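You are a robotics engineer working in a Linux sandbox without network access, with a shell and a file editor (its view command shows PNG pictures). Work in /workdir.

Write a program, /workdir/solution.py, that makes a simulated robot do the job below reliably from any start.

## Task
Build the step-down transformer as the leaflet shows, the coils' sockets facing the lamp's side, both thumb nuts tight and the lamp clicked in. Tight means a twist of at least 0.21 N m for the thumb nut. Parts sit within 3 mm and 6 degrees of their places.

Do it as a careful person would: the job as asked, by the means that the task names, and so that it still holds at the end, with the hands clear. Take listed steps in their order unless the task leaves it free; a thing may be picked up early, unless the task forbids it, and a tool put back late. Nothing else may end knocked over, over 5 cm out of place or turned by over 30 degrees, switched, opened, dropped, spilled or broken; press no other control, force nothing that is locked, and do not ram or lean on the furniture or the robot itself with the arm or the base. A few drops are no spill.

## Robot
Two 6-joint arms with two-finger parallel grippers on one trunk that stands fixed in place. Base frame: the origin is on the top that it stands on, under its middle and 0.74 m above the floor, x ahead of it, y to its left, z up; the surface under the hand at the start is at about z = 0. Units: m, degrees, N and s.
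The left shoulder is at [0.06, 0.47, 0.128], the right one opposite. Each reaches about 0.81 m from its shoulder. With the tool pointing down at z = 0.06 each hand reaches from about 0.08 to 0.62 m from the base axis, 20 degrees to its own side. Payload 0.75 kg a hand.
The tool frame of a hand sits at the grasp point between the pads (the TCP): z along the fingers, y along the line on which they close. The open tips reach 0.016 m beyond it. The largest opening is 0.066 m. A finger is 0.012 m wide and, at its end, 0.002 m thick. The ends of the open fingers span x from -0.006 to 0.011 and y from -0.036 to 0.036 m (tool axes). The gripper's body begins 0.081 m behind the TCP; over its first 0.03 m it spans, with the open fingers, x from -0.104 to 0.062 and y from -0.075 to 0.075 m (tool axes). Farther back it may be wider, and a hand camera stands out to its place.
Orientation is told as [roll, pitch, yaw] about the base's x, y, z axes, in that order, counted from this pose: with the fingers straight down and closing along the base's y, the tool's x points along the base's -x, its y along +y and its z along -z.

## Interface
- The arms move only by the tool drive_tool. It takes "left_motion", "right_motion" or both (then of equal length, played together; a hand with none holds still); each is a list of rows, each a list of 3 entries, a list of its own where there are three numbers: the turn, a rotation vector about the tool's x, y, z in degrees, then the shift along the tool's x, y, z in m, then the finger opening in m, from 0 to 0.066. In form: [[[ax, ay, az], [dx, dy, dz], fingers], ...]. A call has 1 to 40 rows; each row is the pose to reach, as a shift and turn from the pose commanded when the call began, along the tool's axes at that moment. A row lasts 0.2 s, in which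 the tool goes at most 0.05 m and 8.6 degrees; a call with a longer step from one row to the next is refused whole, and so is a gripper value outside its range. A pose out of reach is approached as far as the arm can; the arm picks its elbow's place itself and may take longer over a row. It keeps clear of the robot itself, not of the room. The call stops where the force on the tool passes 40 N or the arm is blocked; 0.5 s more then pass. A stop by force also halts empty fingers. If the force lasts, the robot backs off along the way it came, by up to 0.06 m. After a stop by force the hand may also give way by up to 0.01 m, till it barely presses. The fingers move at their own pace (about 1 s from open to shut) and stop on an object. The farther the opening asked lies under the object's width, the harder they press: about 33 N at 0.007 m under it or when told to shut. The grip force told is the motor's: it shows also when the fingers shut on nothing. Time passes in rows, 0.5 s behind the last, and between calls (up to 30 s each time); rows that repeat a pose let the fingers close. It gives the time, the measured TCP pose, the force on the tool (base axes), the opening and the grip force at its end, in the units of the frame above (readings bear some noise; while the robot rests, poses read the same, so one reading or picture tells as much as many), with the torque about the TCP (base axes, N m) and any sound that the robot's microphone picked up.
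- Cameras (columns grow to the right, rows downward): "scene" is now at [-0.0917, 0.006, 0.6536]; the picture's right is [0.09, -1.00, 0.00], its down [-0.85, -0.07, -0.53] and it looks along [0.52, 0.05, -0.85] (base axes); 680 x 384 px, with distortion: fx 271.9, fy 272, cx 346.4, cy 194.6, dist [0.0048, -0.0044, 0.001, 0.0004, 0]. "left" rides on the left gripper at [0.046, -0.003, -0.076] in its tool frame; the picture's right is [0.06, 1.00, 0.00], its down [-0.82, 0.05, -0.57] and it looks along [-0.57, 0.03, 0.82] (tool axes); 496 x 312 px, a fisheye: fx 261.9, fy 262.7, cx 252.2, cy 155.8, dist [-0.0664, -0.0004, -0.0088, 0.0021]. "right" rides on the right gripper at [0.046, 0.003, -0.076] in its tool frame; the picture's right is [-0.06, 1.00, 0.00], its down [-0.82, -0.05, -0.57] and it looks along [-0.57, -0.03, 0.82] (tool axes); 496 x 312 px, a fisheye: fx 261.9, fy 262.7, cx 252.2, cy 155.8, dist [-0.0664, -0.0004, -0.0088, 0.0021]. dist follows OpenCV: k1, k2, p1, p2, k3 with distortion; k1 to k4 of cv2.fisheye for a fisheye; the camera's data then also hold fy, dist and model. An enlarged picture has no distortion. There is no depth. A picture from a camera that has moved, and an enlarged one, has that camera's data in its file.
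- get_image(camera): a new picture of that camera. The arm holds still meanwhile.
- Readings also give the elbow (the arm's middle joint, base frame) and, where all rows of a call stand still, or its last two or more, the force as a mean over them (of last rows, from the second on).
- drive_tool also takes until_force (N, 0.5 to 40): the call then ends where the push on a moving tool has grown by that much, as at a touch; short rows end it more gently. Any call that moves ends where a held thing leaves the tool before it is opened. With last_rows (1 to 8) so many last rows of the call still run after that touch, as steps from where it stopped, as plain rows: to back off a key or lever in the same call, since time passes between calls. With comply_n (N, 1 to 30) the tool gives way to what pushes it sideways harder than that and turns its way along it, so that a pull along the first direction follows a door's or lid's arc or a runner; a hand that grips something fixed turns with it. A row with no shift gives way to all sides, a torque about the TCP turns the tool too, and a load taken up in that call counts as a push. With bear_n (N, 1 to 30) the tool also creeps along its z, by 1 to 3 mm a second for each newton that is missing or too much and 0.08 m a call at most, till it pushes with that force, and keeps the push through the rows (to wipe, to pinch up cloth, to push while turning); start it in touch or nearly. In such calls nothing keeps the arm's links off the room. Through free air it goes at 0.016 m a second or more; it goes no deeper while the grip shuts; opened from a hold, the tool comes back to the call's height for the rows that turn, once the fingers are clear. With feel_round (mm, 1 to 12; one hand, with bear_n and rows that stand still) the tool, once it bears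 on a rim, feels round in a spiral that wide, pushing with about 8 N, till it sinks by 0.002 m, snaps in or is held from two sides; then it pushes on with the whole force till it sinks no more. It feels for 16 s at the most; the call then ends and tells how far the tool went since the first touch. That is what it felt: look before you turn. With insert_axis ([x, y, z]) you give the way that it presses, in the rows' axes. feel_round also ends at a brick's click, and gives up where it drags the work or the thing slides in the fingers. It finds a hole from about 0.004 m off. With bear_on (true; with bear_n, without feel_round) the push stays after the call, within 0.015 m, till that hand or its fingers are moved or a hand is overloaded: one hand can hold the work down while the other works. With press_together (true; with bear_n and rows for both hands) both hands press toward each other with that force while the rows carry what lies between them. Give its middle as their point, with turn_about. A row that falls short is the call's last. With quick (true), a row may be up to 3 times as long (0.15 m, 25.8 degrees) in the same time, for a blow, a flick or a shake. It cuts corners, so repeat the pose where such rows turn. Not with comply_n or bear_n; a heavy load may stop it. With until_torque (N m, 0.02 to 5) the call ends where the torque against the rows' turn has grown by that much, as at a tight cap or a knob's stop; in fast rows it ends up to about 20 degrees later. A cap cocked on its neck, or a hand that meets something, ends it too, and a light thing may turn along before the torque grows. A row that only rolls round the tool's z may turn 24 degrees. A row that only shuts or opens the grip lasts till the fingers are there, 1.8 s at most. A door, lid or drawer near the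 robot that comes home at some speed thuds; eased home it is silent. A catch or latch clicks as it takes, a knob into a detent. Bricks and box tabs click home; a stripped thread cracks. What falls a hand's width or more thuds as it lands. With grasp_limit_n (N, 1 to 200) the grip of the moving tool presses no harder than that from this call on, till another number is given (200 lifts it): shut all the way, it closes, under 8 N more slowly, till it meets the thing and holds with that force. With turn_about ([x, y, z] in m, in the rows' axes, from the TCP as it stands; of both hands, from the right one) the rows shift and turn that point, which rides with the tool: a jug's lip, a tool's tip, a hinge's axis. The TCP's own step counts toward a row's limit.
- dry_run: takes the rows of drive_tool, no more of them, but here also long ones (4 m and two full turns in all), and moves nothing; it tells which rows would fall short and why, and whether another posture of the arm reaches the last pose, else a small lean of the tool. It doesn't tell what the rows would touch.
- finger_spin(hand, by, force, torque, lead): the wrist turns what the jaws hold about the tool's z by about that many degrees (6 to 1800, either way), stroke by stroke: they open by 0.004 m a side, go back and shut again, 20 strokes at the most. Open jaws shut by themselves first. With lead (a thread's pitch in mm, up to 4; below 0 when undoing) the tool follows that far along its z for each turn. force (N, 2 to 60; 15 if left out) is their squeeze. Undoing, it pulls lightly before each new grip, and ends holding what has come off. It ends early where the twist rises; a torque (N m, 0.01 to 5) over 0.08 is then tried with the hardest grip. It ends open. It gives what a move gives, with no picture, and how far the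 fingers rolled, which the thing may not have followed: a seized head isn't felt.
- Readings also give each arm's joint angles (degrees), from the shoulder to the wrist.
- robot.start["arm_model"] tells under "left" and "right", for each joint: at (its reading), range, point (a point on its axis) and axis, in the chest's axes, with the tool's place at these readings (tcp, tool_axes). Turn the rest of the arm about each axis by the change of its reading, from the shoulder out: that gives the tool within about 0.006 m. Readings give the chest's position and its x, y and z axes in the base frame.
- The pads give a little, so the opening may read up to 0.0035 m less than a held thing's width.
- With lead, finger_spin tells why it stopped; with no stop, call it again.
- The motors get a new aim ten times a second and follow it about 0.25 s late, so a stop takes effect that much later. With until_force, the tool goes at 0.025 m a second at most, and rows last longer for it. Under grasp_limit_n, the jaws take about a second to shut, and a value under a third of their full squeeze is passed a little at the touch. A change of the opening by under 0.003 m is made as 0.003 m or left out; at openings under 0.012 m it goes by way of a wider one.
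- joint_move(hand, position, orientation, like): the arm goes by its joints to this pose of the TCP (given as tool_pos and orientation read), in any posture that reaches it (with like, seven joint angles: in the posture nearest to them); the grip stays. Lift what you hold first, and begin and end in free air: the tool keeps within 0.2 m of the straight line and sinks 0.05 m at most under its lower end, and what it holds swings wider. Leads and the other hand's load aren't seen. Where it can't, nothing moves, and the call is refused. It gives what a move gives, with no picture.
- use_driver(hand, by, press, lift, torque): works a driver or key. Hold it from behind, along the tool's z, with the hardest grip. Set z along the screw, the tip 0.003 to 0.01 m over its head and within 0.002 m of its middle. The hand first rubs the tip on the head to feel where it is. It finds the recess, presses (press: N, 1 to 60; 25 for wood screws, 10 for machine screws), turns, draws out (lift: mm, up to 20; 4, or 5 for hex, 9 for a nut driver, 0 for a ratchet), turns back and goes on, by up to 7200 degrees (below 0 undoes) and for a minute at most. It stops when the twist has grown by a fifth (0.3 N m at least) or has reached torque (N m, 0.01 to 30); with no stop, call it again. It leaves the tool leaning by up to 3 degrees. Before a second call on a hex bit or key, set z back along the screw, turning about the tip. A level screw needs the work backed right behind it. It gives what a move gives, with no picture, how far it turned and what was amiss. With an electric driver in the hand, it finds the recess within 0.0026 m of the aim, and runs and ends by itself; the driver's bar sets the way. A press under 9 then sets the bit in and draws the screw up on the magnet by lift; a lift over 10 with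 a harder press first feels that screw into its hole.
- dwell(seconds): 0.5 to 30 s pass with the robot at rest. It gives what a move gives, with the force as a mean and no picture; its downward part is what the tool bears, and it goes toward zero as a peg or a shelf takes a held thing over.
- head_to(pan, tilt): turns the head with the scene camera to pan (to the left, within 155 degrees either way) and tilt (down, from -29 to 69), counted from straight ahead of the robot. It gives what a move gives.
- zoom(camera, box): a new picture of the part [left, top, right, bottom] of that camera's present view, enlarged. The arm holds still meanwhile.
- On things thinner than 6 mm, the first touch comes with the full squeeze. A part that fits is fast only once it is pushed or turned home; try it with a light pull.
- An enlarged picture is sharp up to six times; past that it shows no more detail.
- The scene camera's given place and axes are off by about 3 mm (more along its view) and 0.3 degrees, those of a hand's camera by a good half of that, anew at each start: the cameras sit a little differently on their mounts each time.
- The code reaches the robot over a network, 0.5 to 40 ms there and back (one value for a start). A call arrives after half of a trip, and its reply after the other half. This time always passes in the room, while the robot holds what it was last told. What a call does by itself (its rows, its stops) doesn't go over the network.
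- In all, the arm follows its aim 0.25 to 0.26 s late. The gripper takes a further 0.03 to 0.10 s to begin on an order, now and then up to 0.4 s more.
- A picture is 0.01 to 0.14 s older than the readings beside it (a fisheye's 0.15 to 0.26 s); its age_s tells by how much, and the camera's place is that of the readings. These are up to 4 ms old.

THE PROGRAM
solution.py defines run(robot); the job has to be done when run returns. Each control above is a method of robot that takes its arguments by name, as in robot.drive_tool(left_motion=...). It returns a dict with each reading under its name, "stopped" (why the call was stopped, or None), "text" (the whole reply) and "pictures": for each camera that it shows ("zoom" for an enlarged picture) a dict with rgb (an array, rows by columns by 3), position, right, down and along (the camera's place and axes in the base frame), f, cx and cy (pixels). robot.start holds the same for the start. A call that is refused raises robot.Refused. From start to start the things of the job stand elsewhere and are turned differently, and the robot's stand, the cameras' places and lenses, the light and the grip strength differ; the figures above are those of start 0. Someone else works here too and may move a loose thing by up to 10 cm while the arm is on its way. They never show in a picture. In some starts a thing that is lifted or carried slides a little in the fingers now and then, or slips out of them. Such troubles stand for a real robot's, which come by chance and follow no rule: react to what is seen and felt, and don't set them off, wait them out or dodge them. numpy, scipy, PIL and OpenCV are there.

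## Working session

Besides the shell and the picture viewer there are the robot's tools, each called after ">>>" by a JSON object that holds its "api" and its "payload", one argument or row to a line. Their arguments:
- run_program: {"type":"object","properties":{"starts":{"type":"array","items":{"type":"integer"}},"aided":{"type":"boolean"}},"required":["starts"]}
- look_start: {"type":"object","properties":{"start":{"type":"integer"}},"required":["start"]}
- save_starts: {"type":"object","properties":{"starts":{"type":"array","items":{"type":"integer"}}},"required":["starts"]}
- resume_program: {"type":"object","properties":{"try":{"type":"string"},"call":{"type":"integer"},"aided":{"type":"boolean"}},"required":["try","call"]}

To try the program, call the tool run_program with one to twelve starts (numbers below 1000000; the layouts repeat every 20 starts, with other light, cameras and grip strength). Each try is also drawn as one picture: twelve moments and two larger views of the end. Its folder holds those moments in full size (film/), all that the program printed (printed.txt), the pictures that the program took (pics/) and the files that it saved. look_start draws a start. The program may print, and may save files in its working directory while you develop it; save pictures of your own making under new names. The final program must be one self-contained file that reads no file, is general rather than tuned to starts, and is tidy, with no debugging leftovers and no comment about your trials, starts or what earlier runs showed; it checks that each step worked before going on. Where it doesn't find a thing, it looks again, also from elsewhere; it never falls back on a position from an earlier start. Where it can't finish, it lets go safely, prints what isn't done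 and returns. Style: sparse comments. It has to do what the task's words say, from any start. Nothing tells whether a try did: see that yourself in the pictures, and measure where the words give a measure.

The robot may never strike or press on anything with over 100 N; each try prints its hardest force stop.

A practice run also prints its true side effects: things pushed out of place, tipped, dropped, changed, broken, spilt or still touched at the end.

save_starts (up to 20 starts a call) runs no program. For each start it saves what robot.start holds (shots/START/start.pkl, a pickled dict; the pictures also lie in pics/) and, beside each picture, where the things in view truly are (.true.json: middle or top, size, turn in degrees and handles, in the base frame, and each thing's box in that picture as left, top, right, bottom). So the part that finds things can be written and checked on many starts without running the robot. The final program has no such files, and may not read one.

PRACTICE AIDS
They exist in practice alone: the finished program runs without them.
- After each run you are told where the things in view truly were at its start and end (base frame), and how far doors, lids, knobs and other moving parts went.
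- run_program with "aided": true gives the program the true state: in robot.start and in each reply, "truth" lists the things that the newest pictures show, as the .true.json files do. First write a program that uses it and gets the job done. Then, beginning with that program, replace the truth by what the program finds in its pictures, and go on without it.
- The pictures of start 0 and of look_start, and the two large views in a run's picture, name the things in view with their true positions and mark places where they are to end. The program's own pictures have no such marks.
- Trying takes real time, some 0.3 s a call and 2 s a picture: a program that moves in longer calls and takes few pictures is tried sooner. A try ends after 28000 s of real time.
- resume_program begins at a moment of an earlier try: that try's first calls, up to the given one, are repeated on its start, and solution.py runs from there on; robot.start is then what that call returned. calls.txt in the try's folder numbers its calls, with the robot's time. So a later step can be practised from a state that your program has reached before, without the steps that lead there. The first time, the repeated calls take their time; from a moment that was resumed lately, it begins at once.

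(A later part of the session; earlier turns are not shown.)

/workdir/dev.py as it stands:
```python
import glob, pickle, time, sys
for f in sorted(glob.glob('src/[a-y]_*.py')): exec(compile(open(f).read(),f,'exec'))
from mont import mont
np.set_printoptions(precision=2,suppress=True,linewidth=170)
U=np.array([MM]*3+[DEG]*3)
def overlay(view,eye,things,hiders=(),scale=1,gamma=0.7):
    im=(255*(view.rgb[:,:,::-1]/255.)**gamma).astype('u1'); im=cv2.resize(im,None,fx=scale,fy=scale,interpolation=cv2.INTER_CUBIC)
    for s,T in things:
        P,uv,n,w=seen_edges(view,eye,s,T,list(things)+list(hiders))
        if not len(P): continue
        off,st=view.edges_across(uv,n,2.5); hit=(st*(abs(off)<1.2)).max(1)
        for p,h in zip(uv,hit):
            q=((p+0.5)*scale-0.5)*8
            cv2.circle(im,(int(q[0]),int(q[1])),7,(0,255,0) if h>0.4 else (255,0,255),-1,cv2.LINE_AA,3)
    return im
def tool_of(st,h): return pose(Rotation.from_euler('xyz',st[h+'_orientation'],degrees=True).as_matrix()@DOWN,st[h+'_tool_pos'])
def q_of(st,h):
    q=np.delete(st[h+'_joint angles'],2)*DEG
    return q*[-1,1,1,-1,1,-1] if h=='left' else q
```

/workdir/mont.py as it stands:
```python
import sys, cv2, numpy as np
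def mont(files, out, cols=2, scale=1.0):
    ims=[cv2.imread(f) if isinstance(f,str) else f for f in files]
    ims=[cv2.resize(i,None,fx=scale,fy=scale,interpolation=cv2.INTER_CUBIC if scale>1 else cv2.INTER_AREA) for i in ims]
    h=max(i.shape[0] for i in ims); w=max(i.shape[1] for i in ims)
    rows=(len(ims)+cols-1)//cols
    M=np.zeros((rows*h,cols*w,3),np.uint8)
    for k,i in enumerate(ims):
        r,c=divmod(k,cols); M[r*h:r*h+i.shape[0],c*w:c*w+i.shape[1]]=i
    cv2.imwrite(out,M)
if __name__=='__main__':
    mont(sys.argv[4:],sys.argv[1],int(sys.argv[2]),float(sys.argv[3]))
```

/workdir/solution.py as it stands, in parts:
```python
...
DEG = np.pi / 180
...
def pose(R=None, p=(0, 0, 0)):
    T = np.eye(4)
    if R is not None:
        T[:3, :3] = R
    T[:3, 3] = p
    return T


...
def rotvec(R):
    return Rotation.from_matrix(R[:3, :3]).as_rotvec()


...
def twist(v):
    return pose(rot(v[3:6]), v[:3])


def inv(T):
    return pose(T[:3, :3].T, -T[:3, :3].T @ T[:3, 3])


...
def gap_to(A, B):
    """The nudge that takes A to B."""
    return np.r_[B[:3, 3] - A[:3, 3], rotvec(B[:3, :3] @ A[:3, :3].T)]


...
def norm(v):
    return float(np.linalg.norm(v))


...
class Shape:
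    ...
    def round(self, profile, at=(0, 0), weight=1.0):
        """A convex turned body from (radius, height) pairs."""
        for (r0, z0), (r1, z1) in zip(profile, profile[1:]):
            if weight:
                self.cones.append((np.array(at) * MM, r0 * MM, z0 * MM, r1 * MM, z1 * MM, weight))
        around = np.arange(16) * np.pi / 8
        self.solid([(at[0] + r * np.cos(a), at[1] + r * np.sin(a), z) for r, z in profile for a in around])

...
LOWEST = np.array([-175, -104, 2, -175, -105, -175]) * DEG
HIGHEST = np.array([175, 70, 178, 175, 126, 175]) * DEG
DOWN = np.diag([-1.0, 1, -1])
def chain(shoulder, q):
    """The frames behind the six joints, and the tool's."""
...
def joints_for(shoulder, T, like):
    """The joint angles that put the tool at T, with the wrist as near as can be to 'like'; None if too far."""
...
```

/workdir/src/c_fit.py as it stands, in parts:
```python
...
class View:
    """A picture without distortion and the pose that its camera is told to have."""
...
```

View /workdir/start0/pics/000_scene.png

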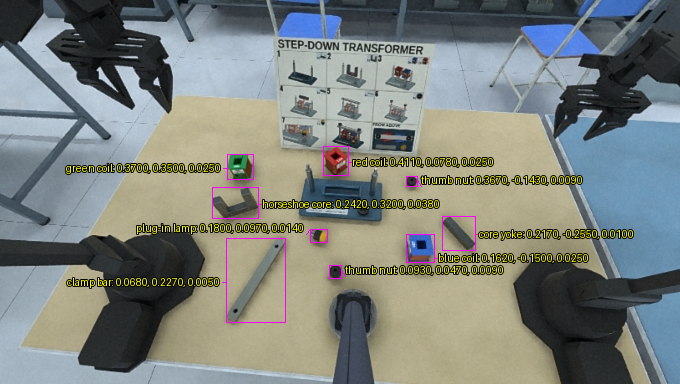

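```bash
cd /workdir && cat m5.py && cat pshapes.py | sed -n 1,200p | grep -n "def coarse_cam" -A28; cat e5.py; ls runs runs/005_start1 shots/1 shots/1/pics; cat shots/1/pics/000_scene.true.json | head -60
```

```text
from dev import *
from scipy.optimize import least_squares
D=pickle.load(open('tmp/cal.pkl','rb'))
def torques(fr,load=0):
    ms=[(fr[1],np.array([0.02,0,0.2]),0.8),(fr[2],np.array([0,0,0.1]),0.32),(fr[3],np.array([0,0,-0.05]),0.41),(fr[4],np.array([0,0,0.05]),0.12),(fr[6],np.array([-0.012,0,-0.11]),0.6)]
    link=[1,2,3,4,5]; t=np.zeros(6)
    for (T,c,m),l in zip(ms,link):
        c=apply(T,c)
        for j in range(l+1): t[j]+=np.cross(c-fr[j][:3,3],[0,0,-9.81*m])@(fr[j][:3,:3]@AXES[j])
    return t
for s in D:
  print('scene',gap_to(D[s][0]['told'],D[s][0]['true'])/U)
  for h,sg in(('left',1),('right',-1)):
    sh=np.array([0.06,0.47*sg,0.128]); O=[o for o in D[s] if o['h']==h and o['q'][0]>0.6 and o['q'][1]>300 and q_of(o['st'],h)[2]>22*DEG]
    C=inv(tool_of(O[0]['st'],h))@O[0]['told']
    for o in O:
        o['qq']=joints_for(sh,o['told']@inv(C),q_of(o['st'],h)); o['t']=torques(chain(sh,o['qq']))
    print(s,h,len(O),'fk err',np.abs([gap_to(chain(sh,q_of(o['st'],h))[-1],tool_of(o['st'],h))/U for o in O]).max(0),'raw mean',np.mean([gap_to(o['told'],o['true'])/U for o in O],0),'sd',np.std([gap_to(o['told'],o['true'])/U for o in O],0))
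    for mode in('off','off+flex'):
        def res(x,pr=True):
            r=[]
            for o in O:
                q=o['qq']+x[:6]*DEG+(x[6:12]*DEG*o['t'] if mode!='off' else 0)
                r.append(gap_to(shift(*x[18:21]*MM)@chain(sh,q)[-1]@C@twist(x[12:18]*U),o['true'])/U)
            r=np.array(r)
            return np.r_[(r/[.5,.5,.5,.15,.15,.15]).ravel(),x[:6]/3,x[6:12]/1,x[12:18]/[1.5,1.5,1.5,.2,.2,.2],x[18:]/1] if pr else r
        x=least_squares(res,np.zeros(21),loss='soft_l1').x; r=res(x,False)
        print('   ',mode,'off',x[:6],'flex',x[6:12],'cam',x[12:18],x[18:],'rms',np.sqrt((r**2).mean(0)))
    for o in O: o['dq']=(joints_for(sh,inv(shift(*x[18:21]*MM))@o['true']@inv(C@twist(x[12:18]*U)),o['qq'])-o['qq'])/DEG
    pickle.dump(O,open(f'tmp/cal_{s}_{h}.pkl','wb'))
79:def coarse_cam(view,eye,things,reach=60,rolls=(-4,-2,0,2,4),zs=(0,),blur=4):
80-    best=(-1,None)
81-    for roll in rolls:
82-      for dz in zs:
83-        E=eye@turn(Z,roll*DEG)@shift(z=dz)
84-        pts=[seen_edges(view,E,s,T,things) for s,T in things]
85-        uv,n,w=(np.concatenate([p[i] for p in pts]) for i in(1,2,3))
86-        sc,off=slide(view,uv,n,w,reach,blur,2)
87-        k=np.unravel_index(sc.argmax(),sc.shape)
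88-        if sc[k]>best[0]:
89-            m=uv.mean(0); a=unit(np.r_[(m-view.c)/view.f,1]); b=unit(np.r_[(m+off[k]-view.c)/view.f,1])
90-            best=(sc[k],E@pose(rot(np.cross(b,a))))
91-    return best[1],best[0]
92-def bundle(make,d,free,views,eyes,T,iters=(6,4,3,2.5,2.5,2.5),sig=2.0):
93-    d=dict(d); d0=dict(d); eyes=list(eyes)
94-    for reach in iters:
95-        s=make(d); sv=[make({**d,k:d[k]+0.01}) for k in free]; n=len(free)+6*len(views); Js=[];O=[];S=[];W=[]
96-        for i,(v,E) in enumerate(zip(views,eyes)):
97-            tc=inv(E)@T; eye=inv(tc)[:3,3]
98-            P,D,w,cnt=s.outline(eye,4*norm(eye)/v.f); C=apply(tc,P); uv=v.project(C); al=v.project(C+1e-4*D@tc[:3,:3].T)-uv
99-            ok=np.flatnonzero(v.inside(uv)&(w>0)&~s.hides(P,eye)); nr=unit(al[ok])[:,::-1]*(1,-1); uv=uv[ok]
100-            J=np.zeros((len(ok),n))
101-            for j,q in enumerate(sv): J[:,j]=((v.project(apply(tc,q.outline(eye,0,cnt)[0][ok]))-uv)*nr).sum(1)/0.01
102-            for j in range(6): J[:,len(free)+6*i+j]=((v.project(apply(inv(E@twist(1e-6*np.eye(6)[j]))@T,P[ok]))-uv)*nr).sum(1)/1e-6
103-            o,st=v.edges_across(uv,nr,reach*max(1,v.f/1800 if v.w>600 else 1)); Js.append(J);O.append(o);S.append(st);W.append(w[ok])
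104-        J,O,S,W=(np.concatenate(m) for m in(Js,O,S,W)); pr=np.diag(np.r_[np.full(len(free),sig),np.tile([.02]*3+[.1]*3,len(views))]**-2.); x0=np.r_[[d[k]-d0[k] for k in free],np.zeros(6*len(views))]
105-        dx=np.zeros(n); r=np.arange(len(J))
106-        for wd in np.geomspace(reach/2,0.7,8):
107-            tr=S/(1+((O-(J@dx)[:,None])/wd)**2)**2; pk=tr.argmax(1); w=W*tr[r,pk]/wd**2; H=J.T@(J*w[:,None])+pr
import builtins
def run(robot):
    out=open('out.txt','w'); real=builtins.print
    globals()['print']=lambda *a,**k: real(*a,file=out)
    e=Exp(robot); rng=np.random.default_rng(1)
    e.cmd={h:(e.cmd[h][0],rpy(0,0,0)) for h in e.cmd}
    e.go('left',[0.25,0.47,0.28]); D=[];S=[]
    h='right'; sh=np.array([0.06,-0.47,0.128])
    r=e.call('joint_move',hand=h,position=[0.3,-0.3,0.22],orientation=[0,0,30]); print(r['text']); e.cmd[h]=(np.array([0.3,-0.3,0.22]),rpy(0,0,30))
    like=np.array([0,0,90,0,90,0])*DEG
    def send(qs):
        T0=pose(e.cmd[h][1],e.cmd[h][0]); rows=[]
        for q in qs:
            T=chain(sh,q)[-1]; d=inv(T0)@T; rows.append([list(rotvec(d)/DEG),list(d[:3,3]),0.066])
        e.cmd[h]=(T[:3,3],T[:3,:3]); r=e.call('drive_tool',right_motion=rows)
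        if 'out of reach' in r['text'] or r['stopped']: print('BAD',r['text'])
        p,R=e.read(h); return joints_for(sh,pose(R,p),qs[-1])
    qc=joints_for(sh,pose(e.cmd[h][1],e.cmd[h][0]),like); n=0
    while n<45:
        p=np.array([rng.uniform(0.12,0.45),rng.uniform(-0.4,0.0),rng.uniform(0.17,0.22)])
        q=joints_for(sh,pose(rpy(rng.uniform(-20,20),rng.uniform(-20,20),rng.uniform(-20,100)),p),like)
        if q is None or q[2]<25*DEG or q[4]>115*DEG or q[2]>135*DEG or np.hypot(p[0],p[1])<0.2: continue
        k=int(np.ceil(np.abs(q-qc).max()/DEG/3.5))
        if k>35: continue
        qs=[qc+(q-qc)*(i+1)/k for i in range(k)]
        if min(chain(sh,x)[-1][2,3] for x in qs)<0.165: continue
        n+=1
        qm=send(qs); D.append((q,qm,q-qc,dict(e.last))); 
        q2=q+rng.choice([-1,1],6)*2.5*DEG*np.array([1,1,1,1,1,1]); q2[2]=q[2]-(q2[1]-q[1])*rng.choice([1,1,1,-0.8])
        if chain(sh,q2)[-1][2,3]>0.16:
            qm=send([q+(q2-q)*t for t in(0.4,0.8,1)]); D.append((q2,qm,q2-q,dict(e.last))); q=q2
        qc=q
    pickle.dump(D,open('sag.pkl','wb'))
    half=np.array([0.2,0.65,0.4,0.12,0.1,0.33])*DEG
    p=np.array([0.3,-0.05,0.2]); q=joints_for(sh,pose(rpy(0,0,60),p),like); k=int(np.ceil(np.abs(q-qc).max()/DEG/3.5))
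    qm=send([qc+(q-qc)*(i+1)/k for i in range(k)]); qc=q; bias=qc-qm
    for mode in('plain','jig','dither'):
      for trial in range(5):
        goal=joints_for(sh,pose(rpy(0,0,60+rng.uniform(-2,2)),p+rng.uniform(-0.005,0.005,3)),like); errs=[]
        for it in range(9):
            d=goal-qm; want=np.abs(d)>np.array([0.03,0.04,0.04,0.15,0.15,0.15])*DEG
            if mode=='dither':
                c=goal+bias; sg=np.array([1,1,-1,1,1,1])
                new=send([c+sg*half*a for a in(1.5,-1.3,1.1,-0.9,0.7,-0.5,0)]); bias+=0.8*((c-new)-bias)
            else:
                c=np.where(want,goal+bias+np.sign(d)*half,goal+bias)
                new=send([c] if mode=='plain' else [c,c+np.array([0,0,0,0,0,1.3])*DEG*-np.sign(d[5]),c,c])
                bias=np.where(want,bias+0.7*(c-new-np.sign(d)*half-bias),np.clip(bias,c-new-half,c-new+half))
            qm=new; qc=c
            g=gap_to(chain(sh,goal)[-1],chain(sh,qm)[-1]); errs.append('%.1f/%.1f/%.1f'%(norm(g[:2])/MM,g[2]/MM,norm(g[3:])/DEG))
        print(mode,' '.join(errs))
    out.flush()
runs:
002_start0
003_start1
004_start1
005_start1
005_start14
005_start7
006_start1
007_start1

runs/005_start1:
calls.txt
film
film.png
log.pkl
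pics
pics.pkl
printed.txt
solution.py

shots/1:
pics
start.pkl

shots/1/pics:
000_left.json
000_left.png
000_left.true.json
000_right.json
000_right.png
000_right.true.json
000_scene.json
000_scene.png
000_scene.true.json
{"time_s": 0.0, "things": [{"name": "horseshoe core", "centre": [0.098, 0.068, 0.038], "size": [0.09, 0.02, 0.076], "yaw": 133.0, "tilt": 0, "foot_top_z": [0.0, 0.076], "box": [297, 223, 334, 264]}, {"name": "red coil", "centre": [0.296, 0.284, 0.025], "size": [0.05, 0.05, 0.05], "yaw": 140.0, "tilt": 0, "foot_top_z": [0.0, 0.05], "box": [224, 163, 256, 194]}, {"name": "blue coil", "centre": [0.321, -0.335, 0.025], "size": [0.05, 0.05, 0.05], "yaw": -51.0, "tilt": 0, "foot_top_z": [0.0, 0.05], "box": [448, 150, 479, 180]}, {"name": "core yoke", "centre": [0.263, -0.107, 0.01], "size": [0.09, 0.02, 0.02], "yaw": -98.0, "tilt": 0, "foot_top_z": [0.0, 0.02], "box": [366, 182, 400, 195]}, {"name": "clamp bar", "centre": [0.145, 0.25, 0.005], "size": [0.2, 0.024, 0.01], "yaw": 69.0, "tilt": 0, "foot_top_z": [0.0, 0.01], "box": [211, 216, 285, 249]}, {"name": "thumb nut", "centre": [0.149, -0.101, 0.009], "size": [0.03, 0.03, 0.018], "yaw": -15.0, "tilt": 0, "foot_top_z": [0.0, 0.018], "box": [378, 221, 391, 233]}, {"name": "thumb nut", "centre": [0.355, -0.19, 0.009], "size": [0.03, 0.03, 0.018], "yaw": 157.0, "tilt": 0, "foot_top_z": [0.0, 0.018], "box": [403, 154, 414, 165]}, {"name": "plug-in lamp", "centre": [0.429, -0.209, 0.014], "size": [0.027, 0.027, 0.043], "yaw": 128.0, "tilt": 90, "foot_top_z": [0.0, 0.027], "box": [405, 134, 418, 145]}, {"name": "transformer foot", "centre": [0.295, 0.1, 0.066], "size": [0.22, 0.12, 0.132], "yaw": -90.0, "tilt": 0, "foot_top_z": [0.0, 0.132], "box": [267, 147, 348, 200]}, {"name": "leaflet", "centre": [0.564, 0.147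, 0.133], "size": [0.42, 0.193, 0.265], "yaw": -88.0, "tilt": 0, "foot_top_z": [0.0, 0.265], "box": [198, 17, 364, 137]}, {"name": "green coil", "centre": [0.37, 0.4, 0.025], "size": [0.05, 0.05, 0.05], "yaw": -82.0, "tilt": 0, "foot_top_z": [0.0, 0.05], "box": [191, 144, 218, 170]}]}
```

```bash
cd /workdir && python3 mont.py tmp/all.png 3 0.9 $(for i in 1 2 3 4 5 6 7 8 9 10 11 12; do echo shots/$i/pics/000_scene.png; done) && python3 - <<'E'
import json
for i in range(20):
    t={}
    for c in('scene','left','right'):
        for x in json.load(open(f'shots/{i}/pics/000_{c}.true.json'))['things']:
            k=x['name']
            if k=='thumb nut': k+=str(x['centre'][:2])
            t[k]=x
    print(i,' '.join(f"{k[:9] if k[:5]!='thumb' else 'nut'}({v['centre'][0]*1000:.0f},{v['centre'][1]*1000:.0f},{v['yaw']:.0f})" for k,v in t.items()))
E
```

```text
0 horseshoe(242,320,-65) red coil(411,78,-45) blue coil(162,-150,-175) core yoke(217,-255,-143) clamp bar(68,227,-21) nut(367,-143,169) nut(93,47,-72) plug-in l(180,97,-105) green coi(370,350,-82)
1 horseshoe(98,68,133) red coil(296,284,140) blue coil(321,-335,-51) core yoke(263,-107,-98) clamp bar(145,250,69) nut(149,-101,-15) nut(355,-190,157) plug-in l(429,-209,128) transform(295,100,-90) leaflet(564,147,-88) green coi(370,400,-82)
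2 horseshoe(197,8,30) red coil(473,52,-28) blue coil(178,-174,16) core yoke(609,-289,125) clamp bar(298,250,97) nut(282,-199,-47) nut(94,-195,146) plug-in l(197,-88,94) transform(345,-50,-90) green coi(420,250,-82) leaflet(633,0,-89)
3 horseshoe(319,232,-174) red coil(123,332,-158) blue coil(231,-153,152) core yoke(451,139,117) clamp bar(110,155,45) nut(376,-171,48) nut(371,-302,10) plug-in l(402,-110,-39) transform(345,50,-90) leaflet(615,116,-90) green coi(420,350,-82)
4 horseshoe(397,157,69) red coil(485,-17,77) blue coil(342,-275,-130) core yoke(261,-409,89) clamp bar(243,189,41) nut(396,-435,136) nut(199,-290,28) plug-in l(262,-205,166) transform(345,-50,-90) green coi(420,250,-82) leaflet(629,-91,-91)
5 horseshoe(333,218,27) red coil(422,-38,-49) blue coil(116,-211,-48) core yoke(334,-277,165) clamp bar(25,181,35) nut(438,-201,-112) nut(315,-200,138) plug-in l(184,-37,-136) transform(295,0,-90) green coi(370,300,-82) leaflet(579,13,-90)
6 horseshoe(68,193,-67) red coil(-24,127,-1) blue coil(243,-262,-14) core yoke(71,-186,126) clamp bar(244,103,-86) nut(139,-285,151) nut(365,-252,-82) plug-in l(62,-312,-146) leaflet(429,5,-92) transform(145,0,-90) green coi(220,300,-82)
7 horseshoe(415,69,-151) red coil(172,77,165) blue coil(385,-342,-40) core yoke(136,-29,-169) clamp bar(182,264,-46) nut(535,-206,-110) nut(370,-188,-13) plug-in l(258,-174,62) transform(295,50,-90) leaflet(578,96,-91) green coi(370,350,-82)
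8 horseshoe(333,294,-66) red coil(449,212,-111) blue coil(201,-314,-133) core yoke(119,-37,-143) clamp bar(141,280,87) nut(462,-53,-26) nut(365,-259,-76) plug-in l(452,57,-105) transform(345,50,-90) green coi(420,350,-82) leaflet(621,52,-90)
9 horseshoe(303,217,-155) red coil(125,165,43) blue coil(163,-105,22) core yoke(256,-167,-27) clamp bar(187,325,-171) nut(264,-349,176) nut(426,-100,-126) plug-in l(525,-201,-111) transform(295,50,-90) green coi(370,350,-82) leaflet(556,165,-90)
10 horseshoe(145,73,-87) red coil(291,264,123) blue coil(141,-68,97) core yoke(360,120,58) clamp bar(46,247,77) nut(228,-269,124) nut(395,-218,71) plug-in l(262,-157,-127) green coi(320,350,-82) leaflet(529,68,-90) transform(245,50,-90)
11 horseshoe(214,60,-160) red coil(387,231,98) blue coil(164,-77,146) core yoke(398,-276,16) clamp bar(100,273,-134) nut(444,-82,-160) nut(163,-166,96) plug-in l(381,-101,-16) transform(345,50,-90) leaflet(628,12,-88) green coi(420,350,-82)
12 horseshoe(278,245,60) red coil(410,149,116) blue coil(195,-92,-30) core yoke(296,-236,-23) clamp bar(149,150,80) nut(434,-232,-18) nut(377,-234,-87) plug-in l(244,78,-132) transform(345,-50,-90) green coi(420,250,-82) leaflet(606,-63,-87)
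13 horseshoe(301,260,-43) red coil(415,-69,114) blue coil(438,-227,-125) core yoke(256,-135,41) clamp bar(171,281,57) nut(83,-27,143) nut(240,-345,-77) plug-in l(168,139,-147) transform(295,50,-90) leaflet(576,64,-91) green coi(370,350,-82)
14 horseshoe(220,-10,-52) red coil(355,130,24) blue coil(473,-158,96) core yoke(412,-326,138) clamp bar(233,259,114) nut(263,-241,-175) nut(494,-374,-66) plug-in l(209,-132,139) transform(345,-50,-90) green coi(420,250,-82) leaflet(616,-13,-90)
15 horseshoe(407,87,91) red coil(369,225,97) blue coil(355,-251,-119) core yoke(262,-325,90) clamp bar(209,272,-137) nut(274,-215,16) nut(161,-117,170) plug-in l(146,27,5) transform(295,0,-90) green coi(370,300,-82) leaflet(572,53,-92)
16 horseshoe(294,310,-166) red coil(424,249,-104) blue coil(392,-160,120) core yoke(91,71,-85) clamp bar(87,292,-157) nut(311,-122,120) nut(326,-328,168) plug-in l(161,39,101) transform(295,100,-90) leaflet(577,108,-91) green coi(370,400,-82)
17 horseshoe(90,73,169) red coil(439,121,159) blue coil(132,-182,-172) core yoke(167,-336,17) clamp bar(258,285,140) nut(367,-230,-107) nut(371,-294,161) plug-in l(314,-332,-109) transform(345,-50,-90) green coi(420,250,-82) leaflet(620,-24,-93)
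18 horseshoe(105,62,-83) red coil(449,202,-94) blue coil(185,-100,71) core yoke(387,-132,114) clamp bar(224,282,-38) nut(283,-362,-165) nut(487,-235,115) plug-in l(180,92,-145) transform(345,50,-90) green coi(420,350,-82) leaflet(614,63,-91)
19 horseshoe(460,89,55) red coil(363,228,34) blue coil(149,-118,-175) core yoke(479,-258,-61) clamp bar(242,286,-92) nut(403,-277,165) nut(311,-160,-19) plug-in l(220,-47,-116) transform(345,50,-90) green coi(420,350,-82) leaflet(611,76,-90)
```

View /workdir/tmp/all.png

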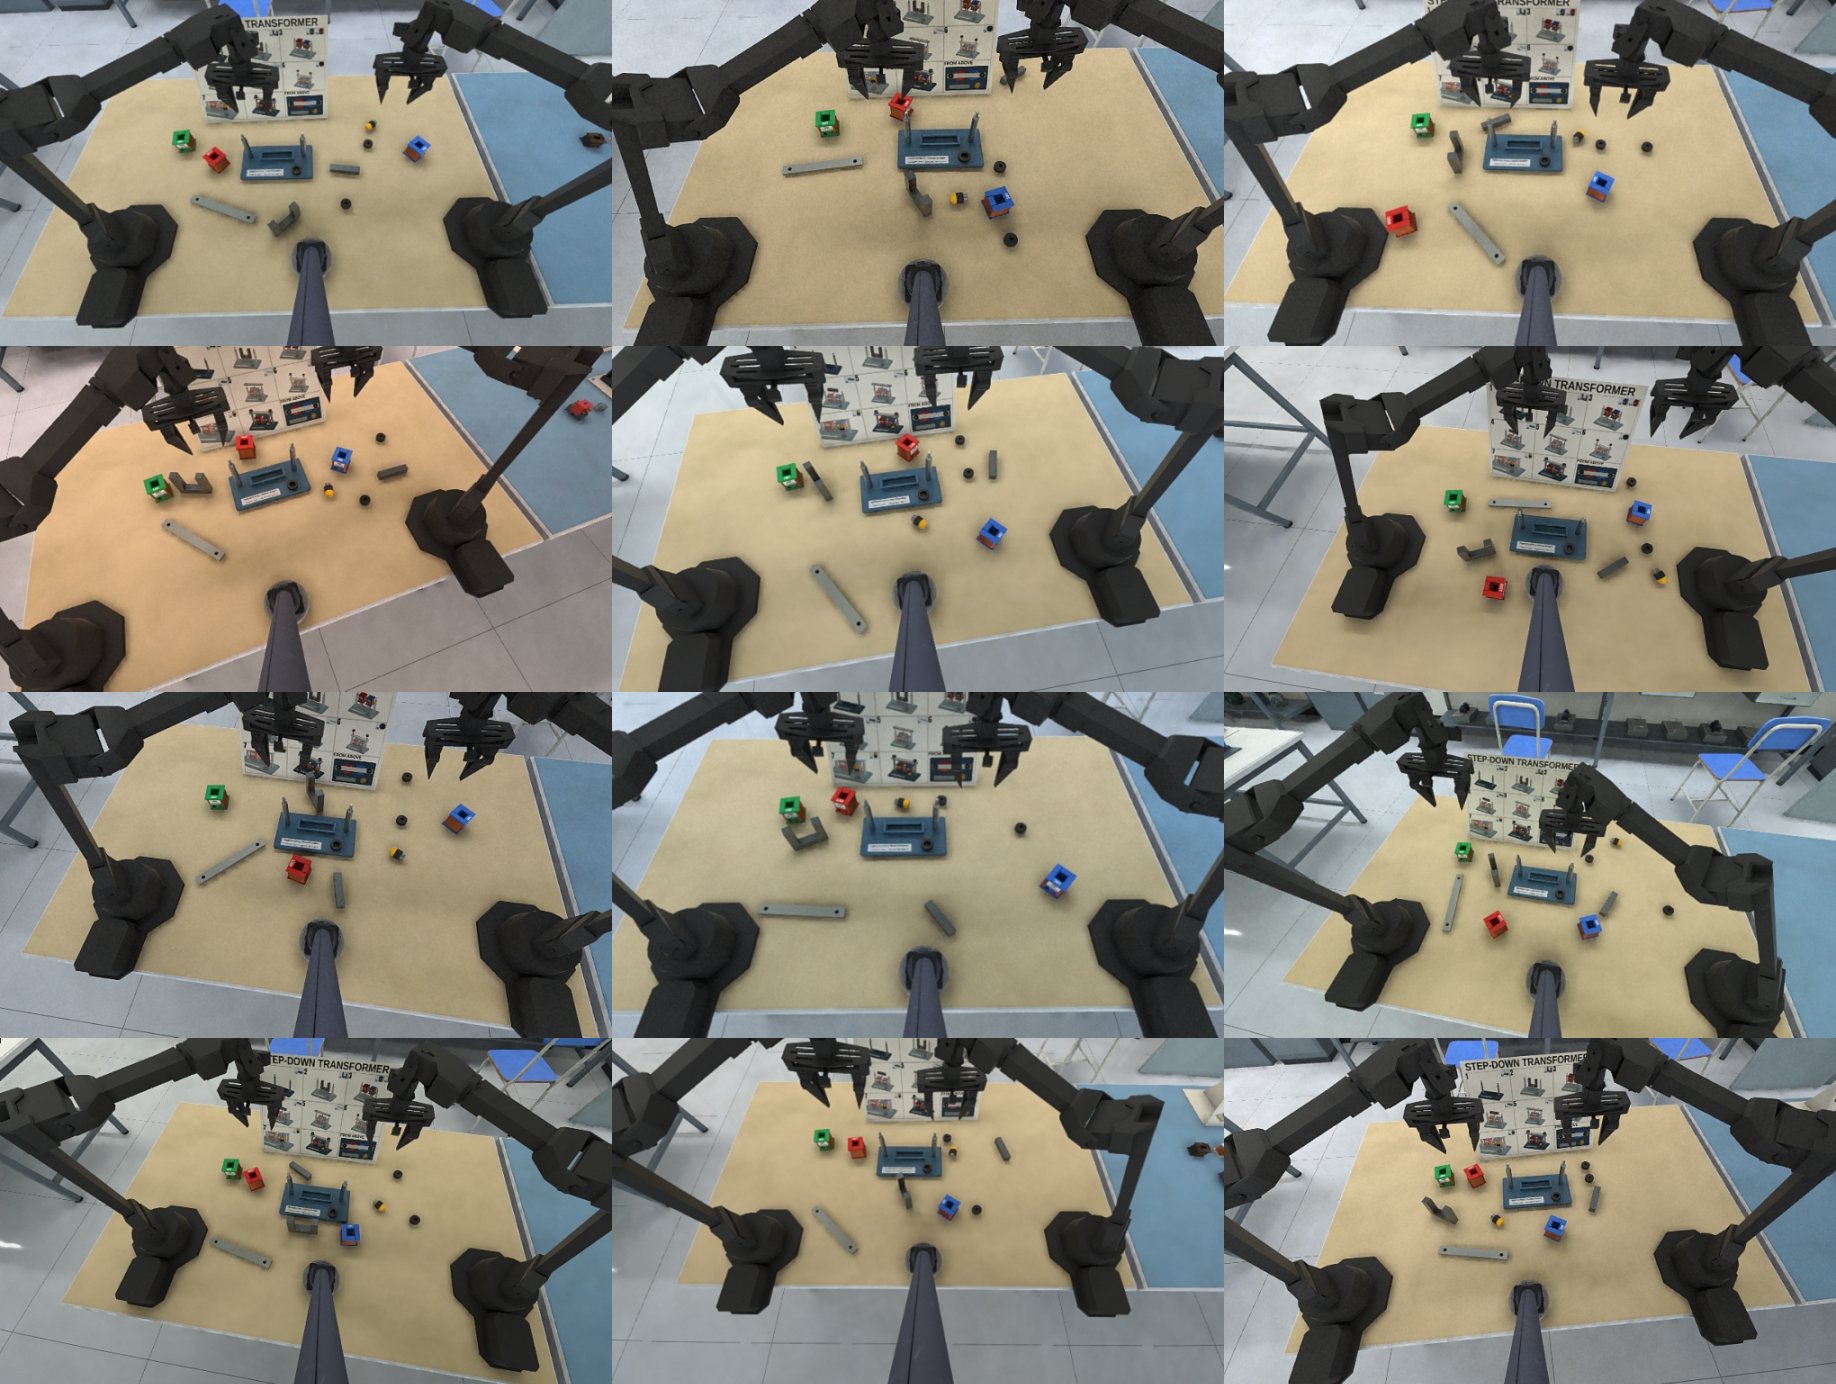

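```bash
cd /workdir && cat m8.py | head -40; python3 - <<'E'
from dev import *
for i in (0,3,9):
    st=pickle.load(open(f'shots/{i}/start.pkl','rb'))
    print(list(st.keys()))
    m=st['arm_model']
    if i==0: print(m['left'])
    print(st['chest position'])
    for c,p in st['pictures'].items(): print(c,{k:v for k,v in p.items() if k!='rgb'})
P=pickle.load(open('runs/005_start1/pics.pkl','rb'))
L=pickle.load(open('runs/005_start1/log.pkl','rb'))
z=[l for l in L if l[0]=='zoom']
for l in z[:4]: print(l[2],l[3]['pictures'],l[3]['text'][:300])
print([l[3]['text'] for l in L if l[0]=='drive_tool'][0])
E
```

```text
from dev import *
D=pickle.load(open('runs/007_start1/sag.pkl','rb')); sh=np.array([0.06,-0.47,0.128])
def feats(q):
    fr=chain(sh,q); out=lambda T:(T[:3,3]-sh)@fr[0][:3,0]
    return out(fr[2]),out(fr[4])-out(fr[2]),out(fr[6])-out(fr[4])
e=np.array([(d[0]-d[1])/DEG for d in D]); v=np.array([np.sign(d[2]) for d in D]); F=np.array([feats(d[1]) for d in D])
for j in range(6):
    A=np.c_[np.ones(len(e)),v[:,j],F,v[:,j,None]*F[:,:2]]
    for cols in([0,1],[0,1,2,3,4],[0,1,2,3,4,5,6]):
        x=np.linalg.lstsq(A[:,cols],e[:,j],rcond=None)[0]; print(j,x,'rms %.2f'%np.std(A[:,cols]@x-e[:,j]))
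print(F.mean(0),F.std(0))
['stopped', 'text', 't', 'left_tool_pos', 'left_orientation', 'left_wrist_force', 'left_wrist_torque', 'left_finger_gap', 'left_finger_force', 'left_joint angles', 'left_elbow', 'right_tool_pos', 'right_orientation', 'right_wrist_force', 'right_wrist_torque', 'right_finger_gap', 'right_finger_force', 'right_joint angles', 'right_elbow', 'chest position', 'chest axes', 'head pan, tilt', 'pictures', 'arm_model']
{'at': [26.99, -20.96, 0.0, 87.68, -0.1, 114.31, 26.93], 'range': [[-175.0, 175.0], [-104.0, 70.0], [0.0, 0.0], [2.0, 178.0], [-175.0, 175.0], [-105.0, 126.0], [-175.0, 175.0]], 'point': [[0.06, 0.47, -0.048], [0.06, 0.47, 0.0], [0.06, 0.47, 0.0], [0.0139, 0.4935, 0.3015], [0.1777, 0.4101, 0.3805], [0.2595, 0.3684, 0.4201], [0.2579, 0.3694, 0.3153]], 'axis': [[0.0, 0.0, -1.0], [0.4538, 0.8911, 0.0], [0.0, 0.0, 0.0], [0.4538, 0.8911, 0.0], [-0.8185, 0.4169, -0.3952], [0.4532, 0.8914, 0.0017], [0.0153, -0.0097, 0.9998]], 'slides': [False, False, False, False, False, False, False], 'tcp': [0.2565, 0.3703, 0.2203], 'tool_axes': [[-0.9999, -0.0005, 0.0145], [-0.0003, 1.0, 0.0097], [-0.0145, 0.0097, -0.9998]]}
[-0.0001, -0.0001, 0.1278]
scene {'position': array([-0.09,  0.01,  0.65]), 'right': array([ 0.09, -1.  ,  0.  ]), 'down': array([-0.85, -0.07, -0.53]), 'along': array([ 0.52,  0.05, -0.85]), 'f': 271.9, 'cx': 346.4, 'cy': 194.6, 'fy': 272.0, 'dist': array([ 0., -0.,  0.,  0.,  0.]), 'model': 'radial', 'age_s': 0.098}
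right {'position': array([ 0.35, -0.47,  0.28]), 'right': array([ 0.06,  1.  , -0.  ]), 'down': array([ 0.83, -0.04,  0.56]), 'along': array([ 0.56, -0.03, -0.83]), 'f': 261.9, 'cx': 252.2, 'cy': 155.8, 'fy': 262.7, 'dist': array([-0.07, -0.  , -0.01,  0.  ]), 'model': 'fisheye', 'age_s': 0.18}
left {'position': array([0.21, 0.37, 0.42]), 'right': array([-0.06,  1.  ,  0.01]), 'down': array([0.82, 0.04, 0.56]), 'along': array([ 0.56,  0.04, -0.83]), 'f': 261.9, 'cx': 252.2, 'cy': 155.8, 'fy': 262.7, 'dist': array([-0.07, -0.  , -0.01,  0.  ]), 'model': 'fisheye', 'age_s': 0.188}
['stopped', 'text', 't', 'left_tool_pos', 'left_orientation', 'left_wrist_force', 'left_wrist_torque', 'left_finger_gap', 'left_finger_force', 'left_joint angles', 'left_elbow', 'right_tool_pos', 'right_orientation', 'right_wrist_force', 'right_wrist_torque', 'right_finger_gap', 'right_finger_force', 'right_joint angles', 'right_elbow', 'chest position', 'chest axes', 'head pan, tilt', 'pictures', 'arm_model']
[0.0, -0.0001, 0.1282]
scene {'position': array([-0.09,  0.  ,  0.65]), 'right': array([ 0.03, -1.  ,  0.  ]), 'down': array([-0.87, -0.02, -0.49]), 'along': array([ 0.49,  0.01, -0.87]), 'f': 304.0, 'cx': 346.4, 'cy': 194.6, 'fy': 304.1, 'dist': array([ 0., -0.,  0.,  0.,  0.]), 'model': 'radial', 'age_s': 0.03}
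right {'position': array([ 0.27, -0.15,  0.29]), 'right': array([ 0.05,  1.  , -0.01]), 'down': array([ 0.82, -0.04,  0.57]), 'along': array([ 0.56, -0.04, -0.82]), 'f': 261.9, 'cx': 252.2, 'cy': 155.8, 'fy': 262.7, 'dist': array([-0.07, -0.  , -0.01,  0.  ]), 'model': 'fisheye', 'age_s': 0.192}
left {'position': array([0.29, 0.1 , 0.29]), 'right': array([-0.05,  1.  ,  0.02]), 'down': array([0.82, 0.03, 0.56]), 'along': array([ 0.56,  0.05, -0.83]), 'f': 261.9, 'cx': 252.2, 'cy': 155.8, 'fy': 262.7, 'dist': array([-0.07, -0.  , -0.01,  0.  ]), 'model': 'fisheye', 'age_s': 0.23}
['stopped', 'text', 't', 'left_tool_pos', 'left_orientation', 'left_wrist_force', 'left_wrist_torque', 'left_finger_gap', 'left_finger_force', 'left_joint angles', 'left_elbow', 'right_tool_pos', 'right_orientation', 'right_wrist_force', 'right_wrist_torque', 'right_finger_gap', 'right_finger_force', 'right_joint angles', 'right_elbow', 'chest position', 'chest axes', 'head pan, tilt', 'pictures', 'arm_model']
[-0.0001, -0.0, 0.1279]
scene {'position': array([-0.09,  0.01,  0.66]), 'right': array([ 0.16, -0.99,  0.  ]), 'down': array([-0.81, -0.13, -0.58]), 'along': array([ 0.57,  0.09, -0.82]), 'f': 247.3, 'cx': 346.4, 'cy': 194.6, 'fy': 247.4, 'dist': array([ 0., -0.,  0.,  0.,  0.]), 'model': 'radial', 'age_s': 0.034}
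right {'position': array([ 0.24, -0.  ,  0.29]), 'right': array([ 0.05,  1.  , -0.02]), 'down': array([ 0.82, -0.03,  0.57]), 'along': array([ 0.56, -0.05, -0.82]), 'f': 261.9, 'cx': 252.2, 'cy': 155.8, 'fy': 262.7, 'dist': array([-0.07, -0.  , -0.01,  0.  ]), 'model': 'fisheye', 'age_s': 0.232}
left {'position': array([0.26, 0.28, 0.39]), 'right': array([-0.06,  1.  ,  0.01]), 'down': array([0.82, 0.04, 0.56]), 'along': array([ 0.56,  0.04, -0.83]), 'f': 261.9, 'cx': 252.2, 'cy': 155.8, 'fy': 262.7, 'dist': array([-0.07, -0.  , -0.01,  0.  ]), 'model': 'fisheye', 'age_s': 0.17}
{'camera': 'scene', 'box': [262.49052128725316, 130.21949147773887, 345.5535611941991, 213.28253138468483]} {'zoom': {'position': array([-0.1 , -0.  ,  0.65]), 'right': array([-0.03, -1.  ,  0.  ]), 'down': array([-0.88,  0.02, -0.47]), 'along': array([ 0.47, -0.01, -0.88]), 'f': 1242.1, 'cx': 536.0, 'cy': 298.1, 'age_s': 0.045}} 4.63 times; it has an f, cx and cy of its own
{'camera': 'left', 'box': [213.9781858135522, 11.92069959638161, 419.60964973355874, 217.55216351638813]} {'zoom': {'position': array([0.38, 0.21, 0.27]), 'right': array([ 0.44, -0.9 , -0.03]), 'down': array([-0.72, -0.37,  0.58]), 'along': array([-0.53, -0.24, -0.81]), 'f': 446.7, 'cx': 75.0, 'cy': 362.5, 'age_s': 0.218}} 1.71 times; it has an f, cx and cy of its own
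{'camera': 'left', 'box': [213.9781858135522, 11.92069959638161, 419.60964973355874, 217.55216351638813]} {'zoom': {'position': array([0.36, 0.2 , 0.29]), 'right': array([ 0.46, -0.89, -0.02]), 'down': array([-0.68, -0.37,  0.64]), 'along': array([-0.57, -0.28, -0.77]), 'f': 446.7, 'cx': 75.0, 'cy': 362.5, 'age_s': 0.221}} 1.71 times; it has an f, cx and cy of its own
{'camera': 'left', 'box': [175.1854485363395, 6.968646342538435, 374.0384074710792, 205.8216052772782]} {'zoom': {'position': array([0.32, 0.02, 0.31]), 'right': array([-0.94,  0.33,  0.1 ]), 'down': array([0.35, 0.85, 0.41]), 'along': array([ 0.05,  0.42, -0.91]), 'f': 515.1, 'cx': 182.9, 'cy': 383.5, 'age_s': 0.229}} 1.97 times; it has an f, cx and cy of its own
t: 2.6
left_tool_pos: [0.3253, 0.1376, 0.2158]
left_orientation: [1.0, 0.8, -0.3]
left_wrist_force: [1.5, -2.5, 1.4]
left_wrist_torque: [0.04, 0.07, 0.0]
left_finger_gap: 0.066
left_finger_force: 0.0
left_joint angles: [51.4, 14.0, 0.0, 73.9, 0.0, 93.5, 51.0]
left_elbow: [0.1411, 0.3682, 0.405]
right_tool_pos: [0.2509, -0.4691, 0.2865]
right_orientation: [0.1, 0.3, 0.1]
right_wrist_force: [4.4, 0.5, 3.9]
right_wrist_torque: [-0.02, -0.09, -0.08]
right_finger_gap: 0.066
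right_finger_force: 0.0
right_joint angles: [0.3, -30.3, 0.0, 107.0, 0.1, 103.7, 0.1]
right_elbow: [-0.04, -0.4699, 0.4171]
right joints allow a turn about the tool's z of: [170.0, -170.0]
chest position: [0.0001, -0.0001, 0.128]
chest axes: [[1.0, 0.0, 0.0], [0.0, 1.0, 0.0], [0.0, 0.0, 1.0]]
head pan, tilt: [-1.6, 62.0]
```

```bash
cd /workdir && df -h . | tail -1; du -sh runs/*; ls runs/005_start1/pics | head; cat runs/005_start1/pics/$(ls runs/005_start1/pics | grep json | head -1); head -5 runs/005_start1/calls.txt | cut -c1-300
cat > src/e_arm.py <<'E'


# ---------------------------------------------------------------- driving an arm

OPEN = 0.066


class Trouble(Exception):
    """A step did not go as it should."""


class Link:
    """The robot's controls, and its newest readings."""

    def __init__(self, robot):
        self.robot, self.now = robot, dict(robot.start)

    def __call__(self, control, **args):
        try:
            reply = getattr(self.robot, control)(**args)
        except self.robot.Refused as refusal:
            raise Trouble(f'{control} was refused: {refusal}')
        self.now.update(reply)
        return reply


class Arm:
    """An arm whose joints read a little off, sag and stick. Its poses are the true ones, as far as they are known."""

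    def __init__(self, link, side):
        self.link, self.side = link, side
        self.sign = 1 if side == 'left' else -1
        self.shoulder = np.array([0.06, 0.47 * self.sign, 0.128])
        self.errors, self.sightings = np.zeros(15), []
        self.aim, self.aim_known, self.slack, self.gap = self.told(), False, np.zeros(6), OPEN
        self.part = self.grip = None
        self.mount = inv(self.told()) @ View(link.now['pictures'][side]).T

    def read(self, what):
        return self.link.now[f'{self.side}_{what}']

    def told(self):
        R = Rotation.from_euler('xyz', self.read('orientation'), degrees=True).as_matrix()
        return pose(R @ DOWN, self.read('tool_pos'))

    def joints(self):
        rounded = np.delete(self.read('joint angles'), 2) * DEG * np.array([-self.sign, 1, 1] + [-self.sign, 1, -self.sign])
        exact = joints_for(self.shoulder, self.told(), rounded)
        return exact if exact is not None and np.abs(exact - rounded).max() < 2 * DEG else rounded

    def frames(self, q, errors=None):
        errors = self.errors if errors is None else errors
        return chain(self.shoulder + errors[6:9], q + errors[:6])

    def tool(self, q=None):
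        return self.frames(self.joints() if q is None else q)[-1]

    def camera(self, q, errors=None):
        errors = self.errors if errors is None else errors
        return self.frames(q, errors)[-1] @ self.mount @ twist(errors[9:])

    def solve(self, T, like):
        """The joint readings at which the tool is truly at T; None if it can't be."""
        q = joints_for(self.shoulder + self.errors[6:9], T, like + self.errors[:6])
        if q is None:
            return None
        q = q - self.errors[:6]
        return q if (q > LOWEST + 4 * DEG).all() and (q < HIGHEST - 4 * DEG).all() and q[2] > 22 * DEG else None

    def lead(self, q):
        """How far the command has to be ahead of each joint: against gravity, and either way against friction."""
        frames = chain(self.shoulder, q)
        elbow, wrist, tcp = ((frames[i][:3, 3] - self.shoulder) @ frames[0][:3, 0] for i in (2, 4, 6))
        sag = np.array([0, -0.57 - 3 * elbow, -0.52, 0, -1.6 * (tcp - wrist), 0])
        play = np.array([0.22, 0.4 + 1.3 * abs(elbow), 0.45, 0.15, 0.13, 0.3])
        return sag * DEG, play * DEG

    def send(self, commands, **options):
        """Plays commanded joint angles as rows; tells why that was stopped, or None."""
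        for i in range(0, len(commands), 24):
            poses = [chain(self.shoulder, c)[-1] for c in commands[i:i + 24]]
            steps = [inv(self.aim) @ T for T in poses]
            rows = [[(rotvec(T) / DEG).tolist(), T[:3, 3].tolist(), float(self.gap)] for T in steps]
            reply = self.link('drive_tool', **{f'{self.side}_motion': rows}, **options)
            self.aim = poses[-1]
            if reply['stopped'] or 'out of reach' in reply['text']:
                self.aim, self.aim_known = self.told(), False
                return reply['stopped'] or 'out of reach'
        return None

    def follow(self, path, step=0.03, rest=1, **options):
        """Goes through the joint waypoints, no faster than 'step' a row."""
        q, commands = self.joints(), []
        for goal in path:
            frames = [chain(self.shoulder, q + (goal - q) * t)[-1] for t in np.linspace(0, 1, 9)]
            moves = np.array([gap_to(a, b) for a, b in zip(frames, frames[1:])])
            n = 8 * max(np.linalg.norm(moves[:, :3], axis=1).max() / step,
                        np.linalg.norm(moves[:, 3:], axis=1).max() / min(step * 4, 6 * DEG))
            for t in np.linspace(0, 1, int(np.ceil(n)) + 1)[1:]:
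                sag, play = self.lead(q + (goal - q) * t)
                commands.append(q + (goal - q) * t + sag + self.slack + play * np.tanh((goal - q) / (0.2 * DEG)))
            q = goal
        return self.send(commands + commands[-1:] * rest, **options)

    def jump(self, q):
        """Goes to q by an absolute command, after which the commanded pose is known again."""
        T = chain(self.shoulder, q + self.lead(q)[0] + self.slack)[-1]
        angles = Rotation.from_matrix(T[:3, :3] @ DOWN).as_euler('xyz', degrees=True)
        like = np.insert(q * np.array([-self.sign, 1, 1] + [-self.sign, 1, -self.sign]) / DEG, 2, 0)
        self.link('joint_move', hand=self.side, position=T[:3, 3].tolist(), orientation=angles.tolist(), like=like.tolist())
        self.aim, self.aim_known = T, True
E
cat > build.py <<'E'
import glob,sys
def build(main,dev=True,out='solution.py'):
    s=''.join(open(f).read() for f in sorted(glob.glob('src/[a-y]_*.py')))
    if not dev: s=''.join(l for l in s.splitlines(True) if not l.rstrip().endswith('#D'))
    for m in main: s+='\n'+open(m).read()
    open(out,'w').write(s)
if __name__=='__main__':
    a=sys.argv[1:]
    if a[:1]==['final']: build([],False)
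    else: build(a)
E
cat > e6.py <<'E'
import pickle
def run(robot):
    link=Link(robot); arms=[Arm(link,s) for s in('left','right')]
    tr={}
    for a in arms:
        q=np.array([0,-30,107,0,103,0])*DEG
        q0=a.joints(); mid=q.copy(); 
        print(a.follow([q])); a.jump(q); print(np.round((a.joints()-q)/DEG,2))
    link('head_to',pan=0,tilt=62)
    r=link('get_image',camera='scene'); D=dict(native=r['pictures']['scene'],truth=r['truth'],st={k:v for k,v in link.now.items() if k not in('pictures',)})
    D['wide']=link('zoom',camera='scene',box=[0,0,680,384])['pictures']['zoom']
    T=[]
    for v in np.linspace(0,384-80,5):
        for u in np.linspace(40,640-141,5):
            p=link('zoom',camera='scene',box=[u,v,u+141,v+80])['pictures']['zoom']
            p=dict(p); p['rgb']=cv2.imencode('.png',p['rgb'])[1]; T.append(p)
    D['tiles']=T
    pickle.dump(D,open('survey.pkl','wb'))
E
python3 build.py e6.py
```

```text
/dev/vda        252G  1.9G   80G   3% /
8.1M	runs/002_start0
8.6M	runs/003_start1
53M	runs/004_start1
123M	runs/005_start1
128M	runs/005_start14
131M	runs/005_start7
5.2M	runs/006_start1
5.2M	runs/007_start1
000_left.json
000_left.png
000_right.json
000_right.png
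000_scene.json
000_scene.png
004_scene.json
004_scene.png
005_zoom.json
005_zoom.png
{"position": [0.2803, 0.1339, 0.2928], "right": [-0.0534, 0.9984, 0.019], "down": [0.8264, 0.0334, 0.562], "along": [0.5605, 0.0458, -0.8269], "f": 261.9, "cx": 252.2, "cy": 155.8, "fy": 262.7, "dist": [-0.0664, -0.0004, -0.0088, 0.0021], "model": "fisheye", "age_s": 0.225}1 2.6 s drive_tool
2 5.5 s drive_tool
3 5.6 s get_image
4 5.6 s zoom
5 7.9 s drive_tool
```

>>> {"api": "run_program", "payload": {
  "starts": [0],
  "aided": true
}}

```text
start 0: the program ran to its end; ended at 7 s after 32 calls; force stops 0; side effects: none; picture: runs/008_start0/film.png
truly, at the start (base frame, m): horseshoe core middle [0.242, 0.32, 0.038], turned -65.0 degrees; red coil middle [0.411, 0.078, 0.025], turned -45.0 degrees; blue coil middle [0.162, -0.15, 0.025], turned -175.0 degrees; core yoke middle [0.217, -0.255, 0.01], turned -143.0 degrees; clamp bar middle [0.068, 0.227, 0.005], turned -21.0 degrees; thumb nut middle [0.367, -0.143, 0.009], turned 169.0 degrees; thumb nut middle [0.093, 0.047, 0.009], turned -72.0 degrees; plug-in lamp middle [0.18, 0.097, 0.014], turned -105.0 degrees; green coil middle [0.37, 0.35, 0.025], turned -82.0 degrees
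truly, at the end (base frame, m): horseshoe core middle [0.242, 0.32, 0.038], turned -65.0 degrees; red coil middle [0.411, 0.078, 0.025], turned -45.0 degrees; blue coil middle [0.162, -0.15, 0.025], turned -175.0 degrees; core yoke middle [0.217, -0.255, 0.01], turned -143.0 degrees; clamp bar middle [0.068, 0.227, 0.005], turned -21.0 degrees; thumb nut middle [0.367, -0.143, 0.009], turned 169.0 degrees; thumb nut middle [0.093, 0.047, 0.009], turned -72.0 degrees; plug-in lamp middle [0.18, 0.097, 0.014], turned -105.0 degrees; green coil middle [0.37, 0.35, 0.025], turned -82.0 degrees
None
[ 0.   -0.36 -0.36  0.    0.02  0.  ]
None
[ 0.18 -0.41 -0.21 -0.    0.02  0.08]
```

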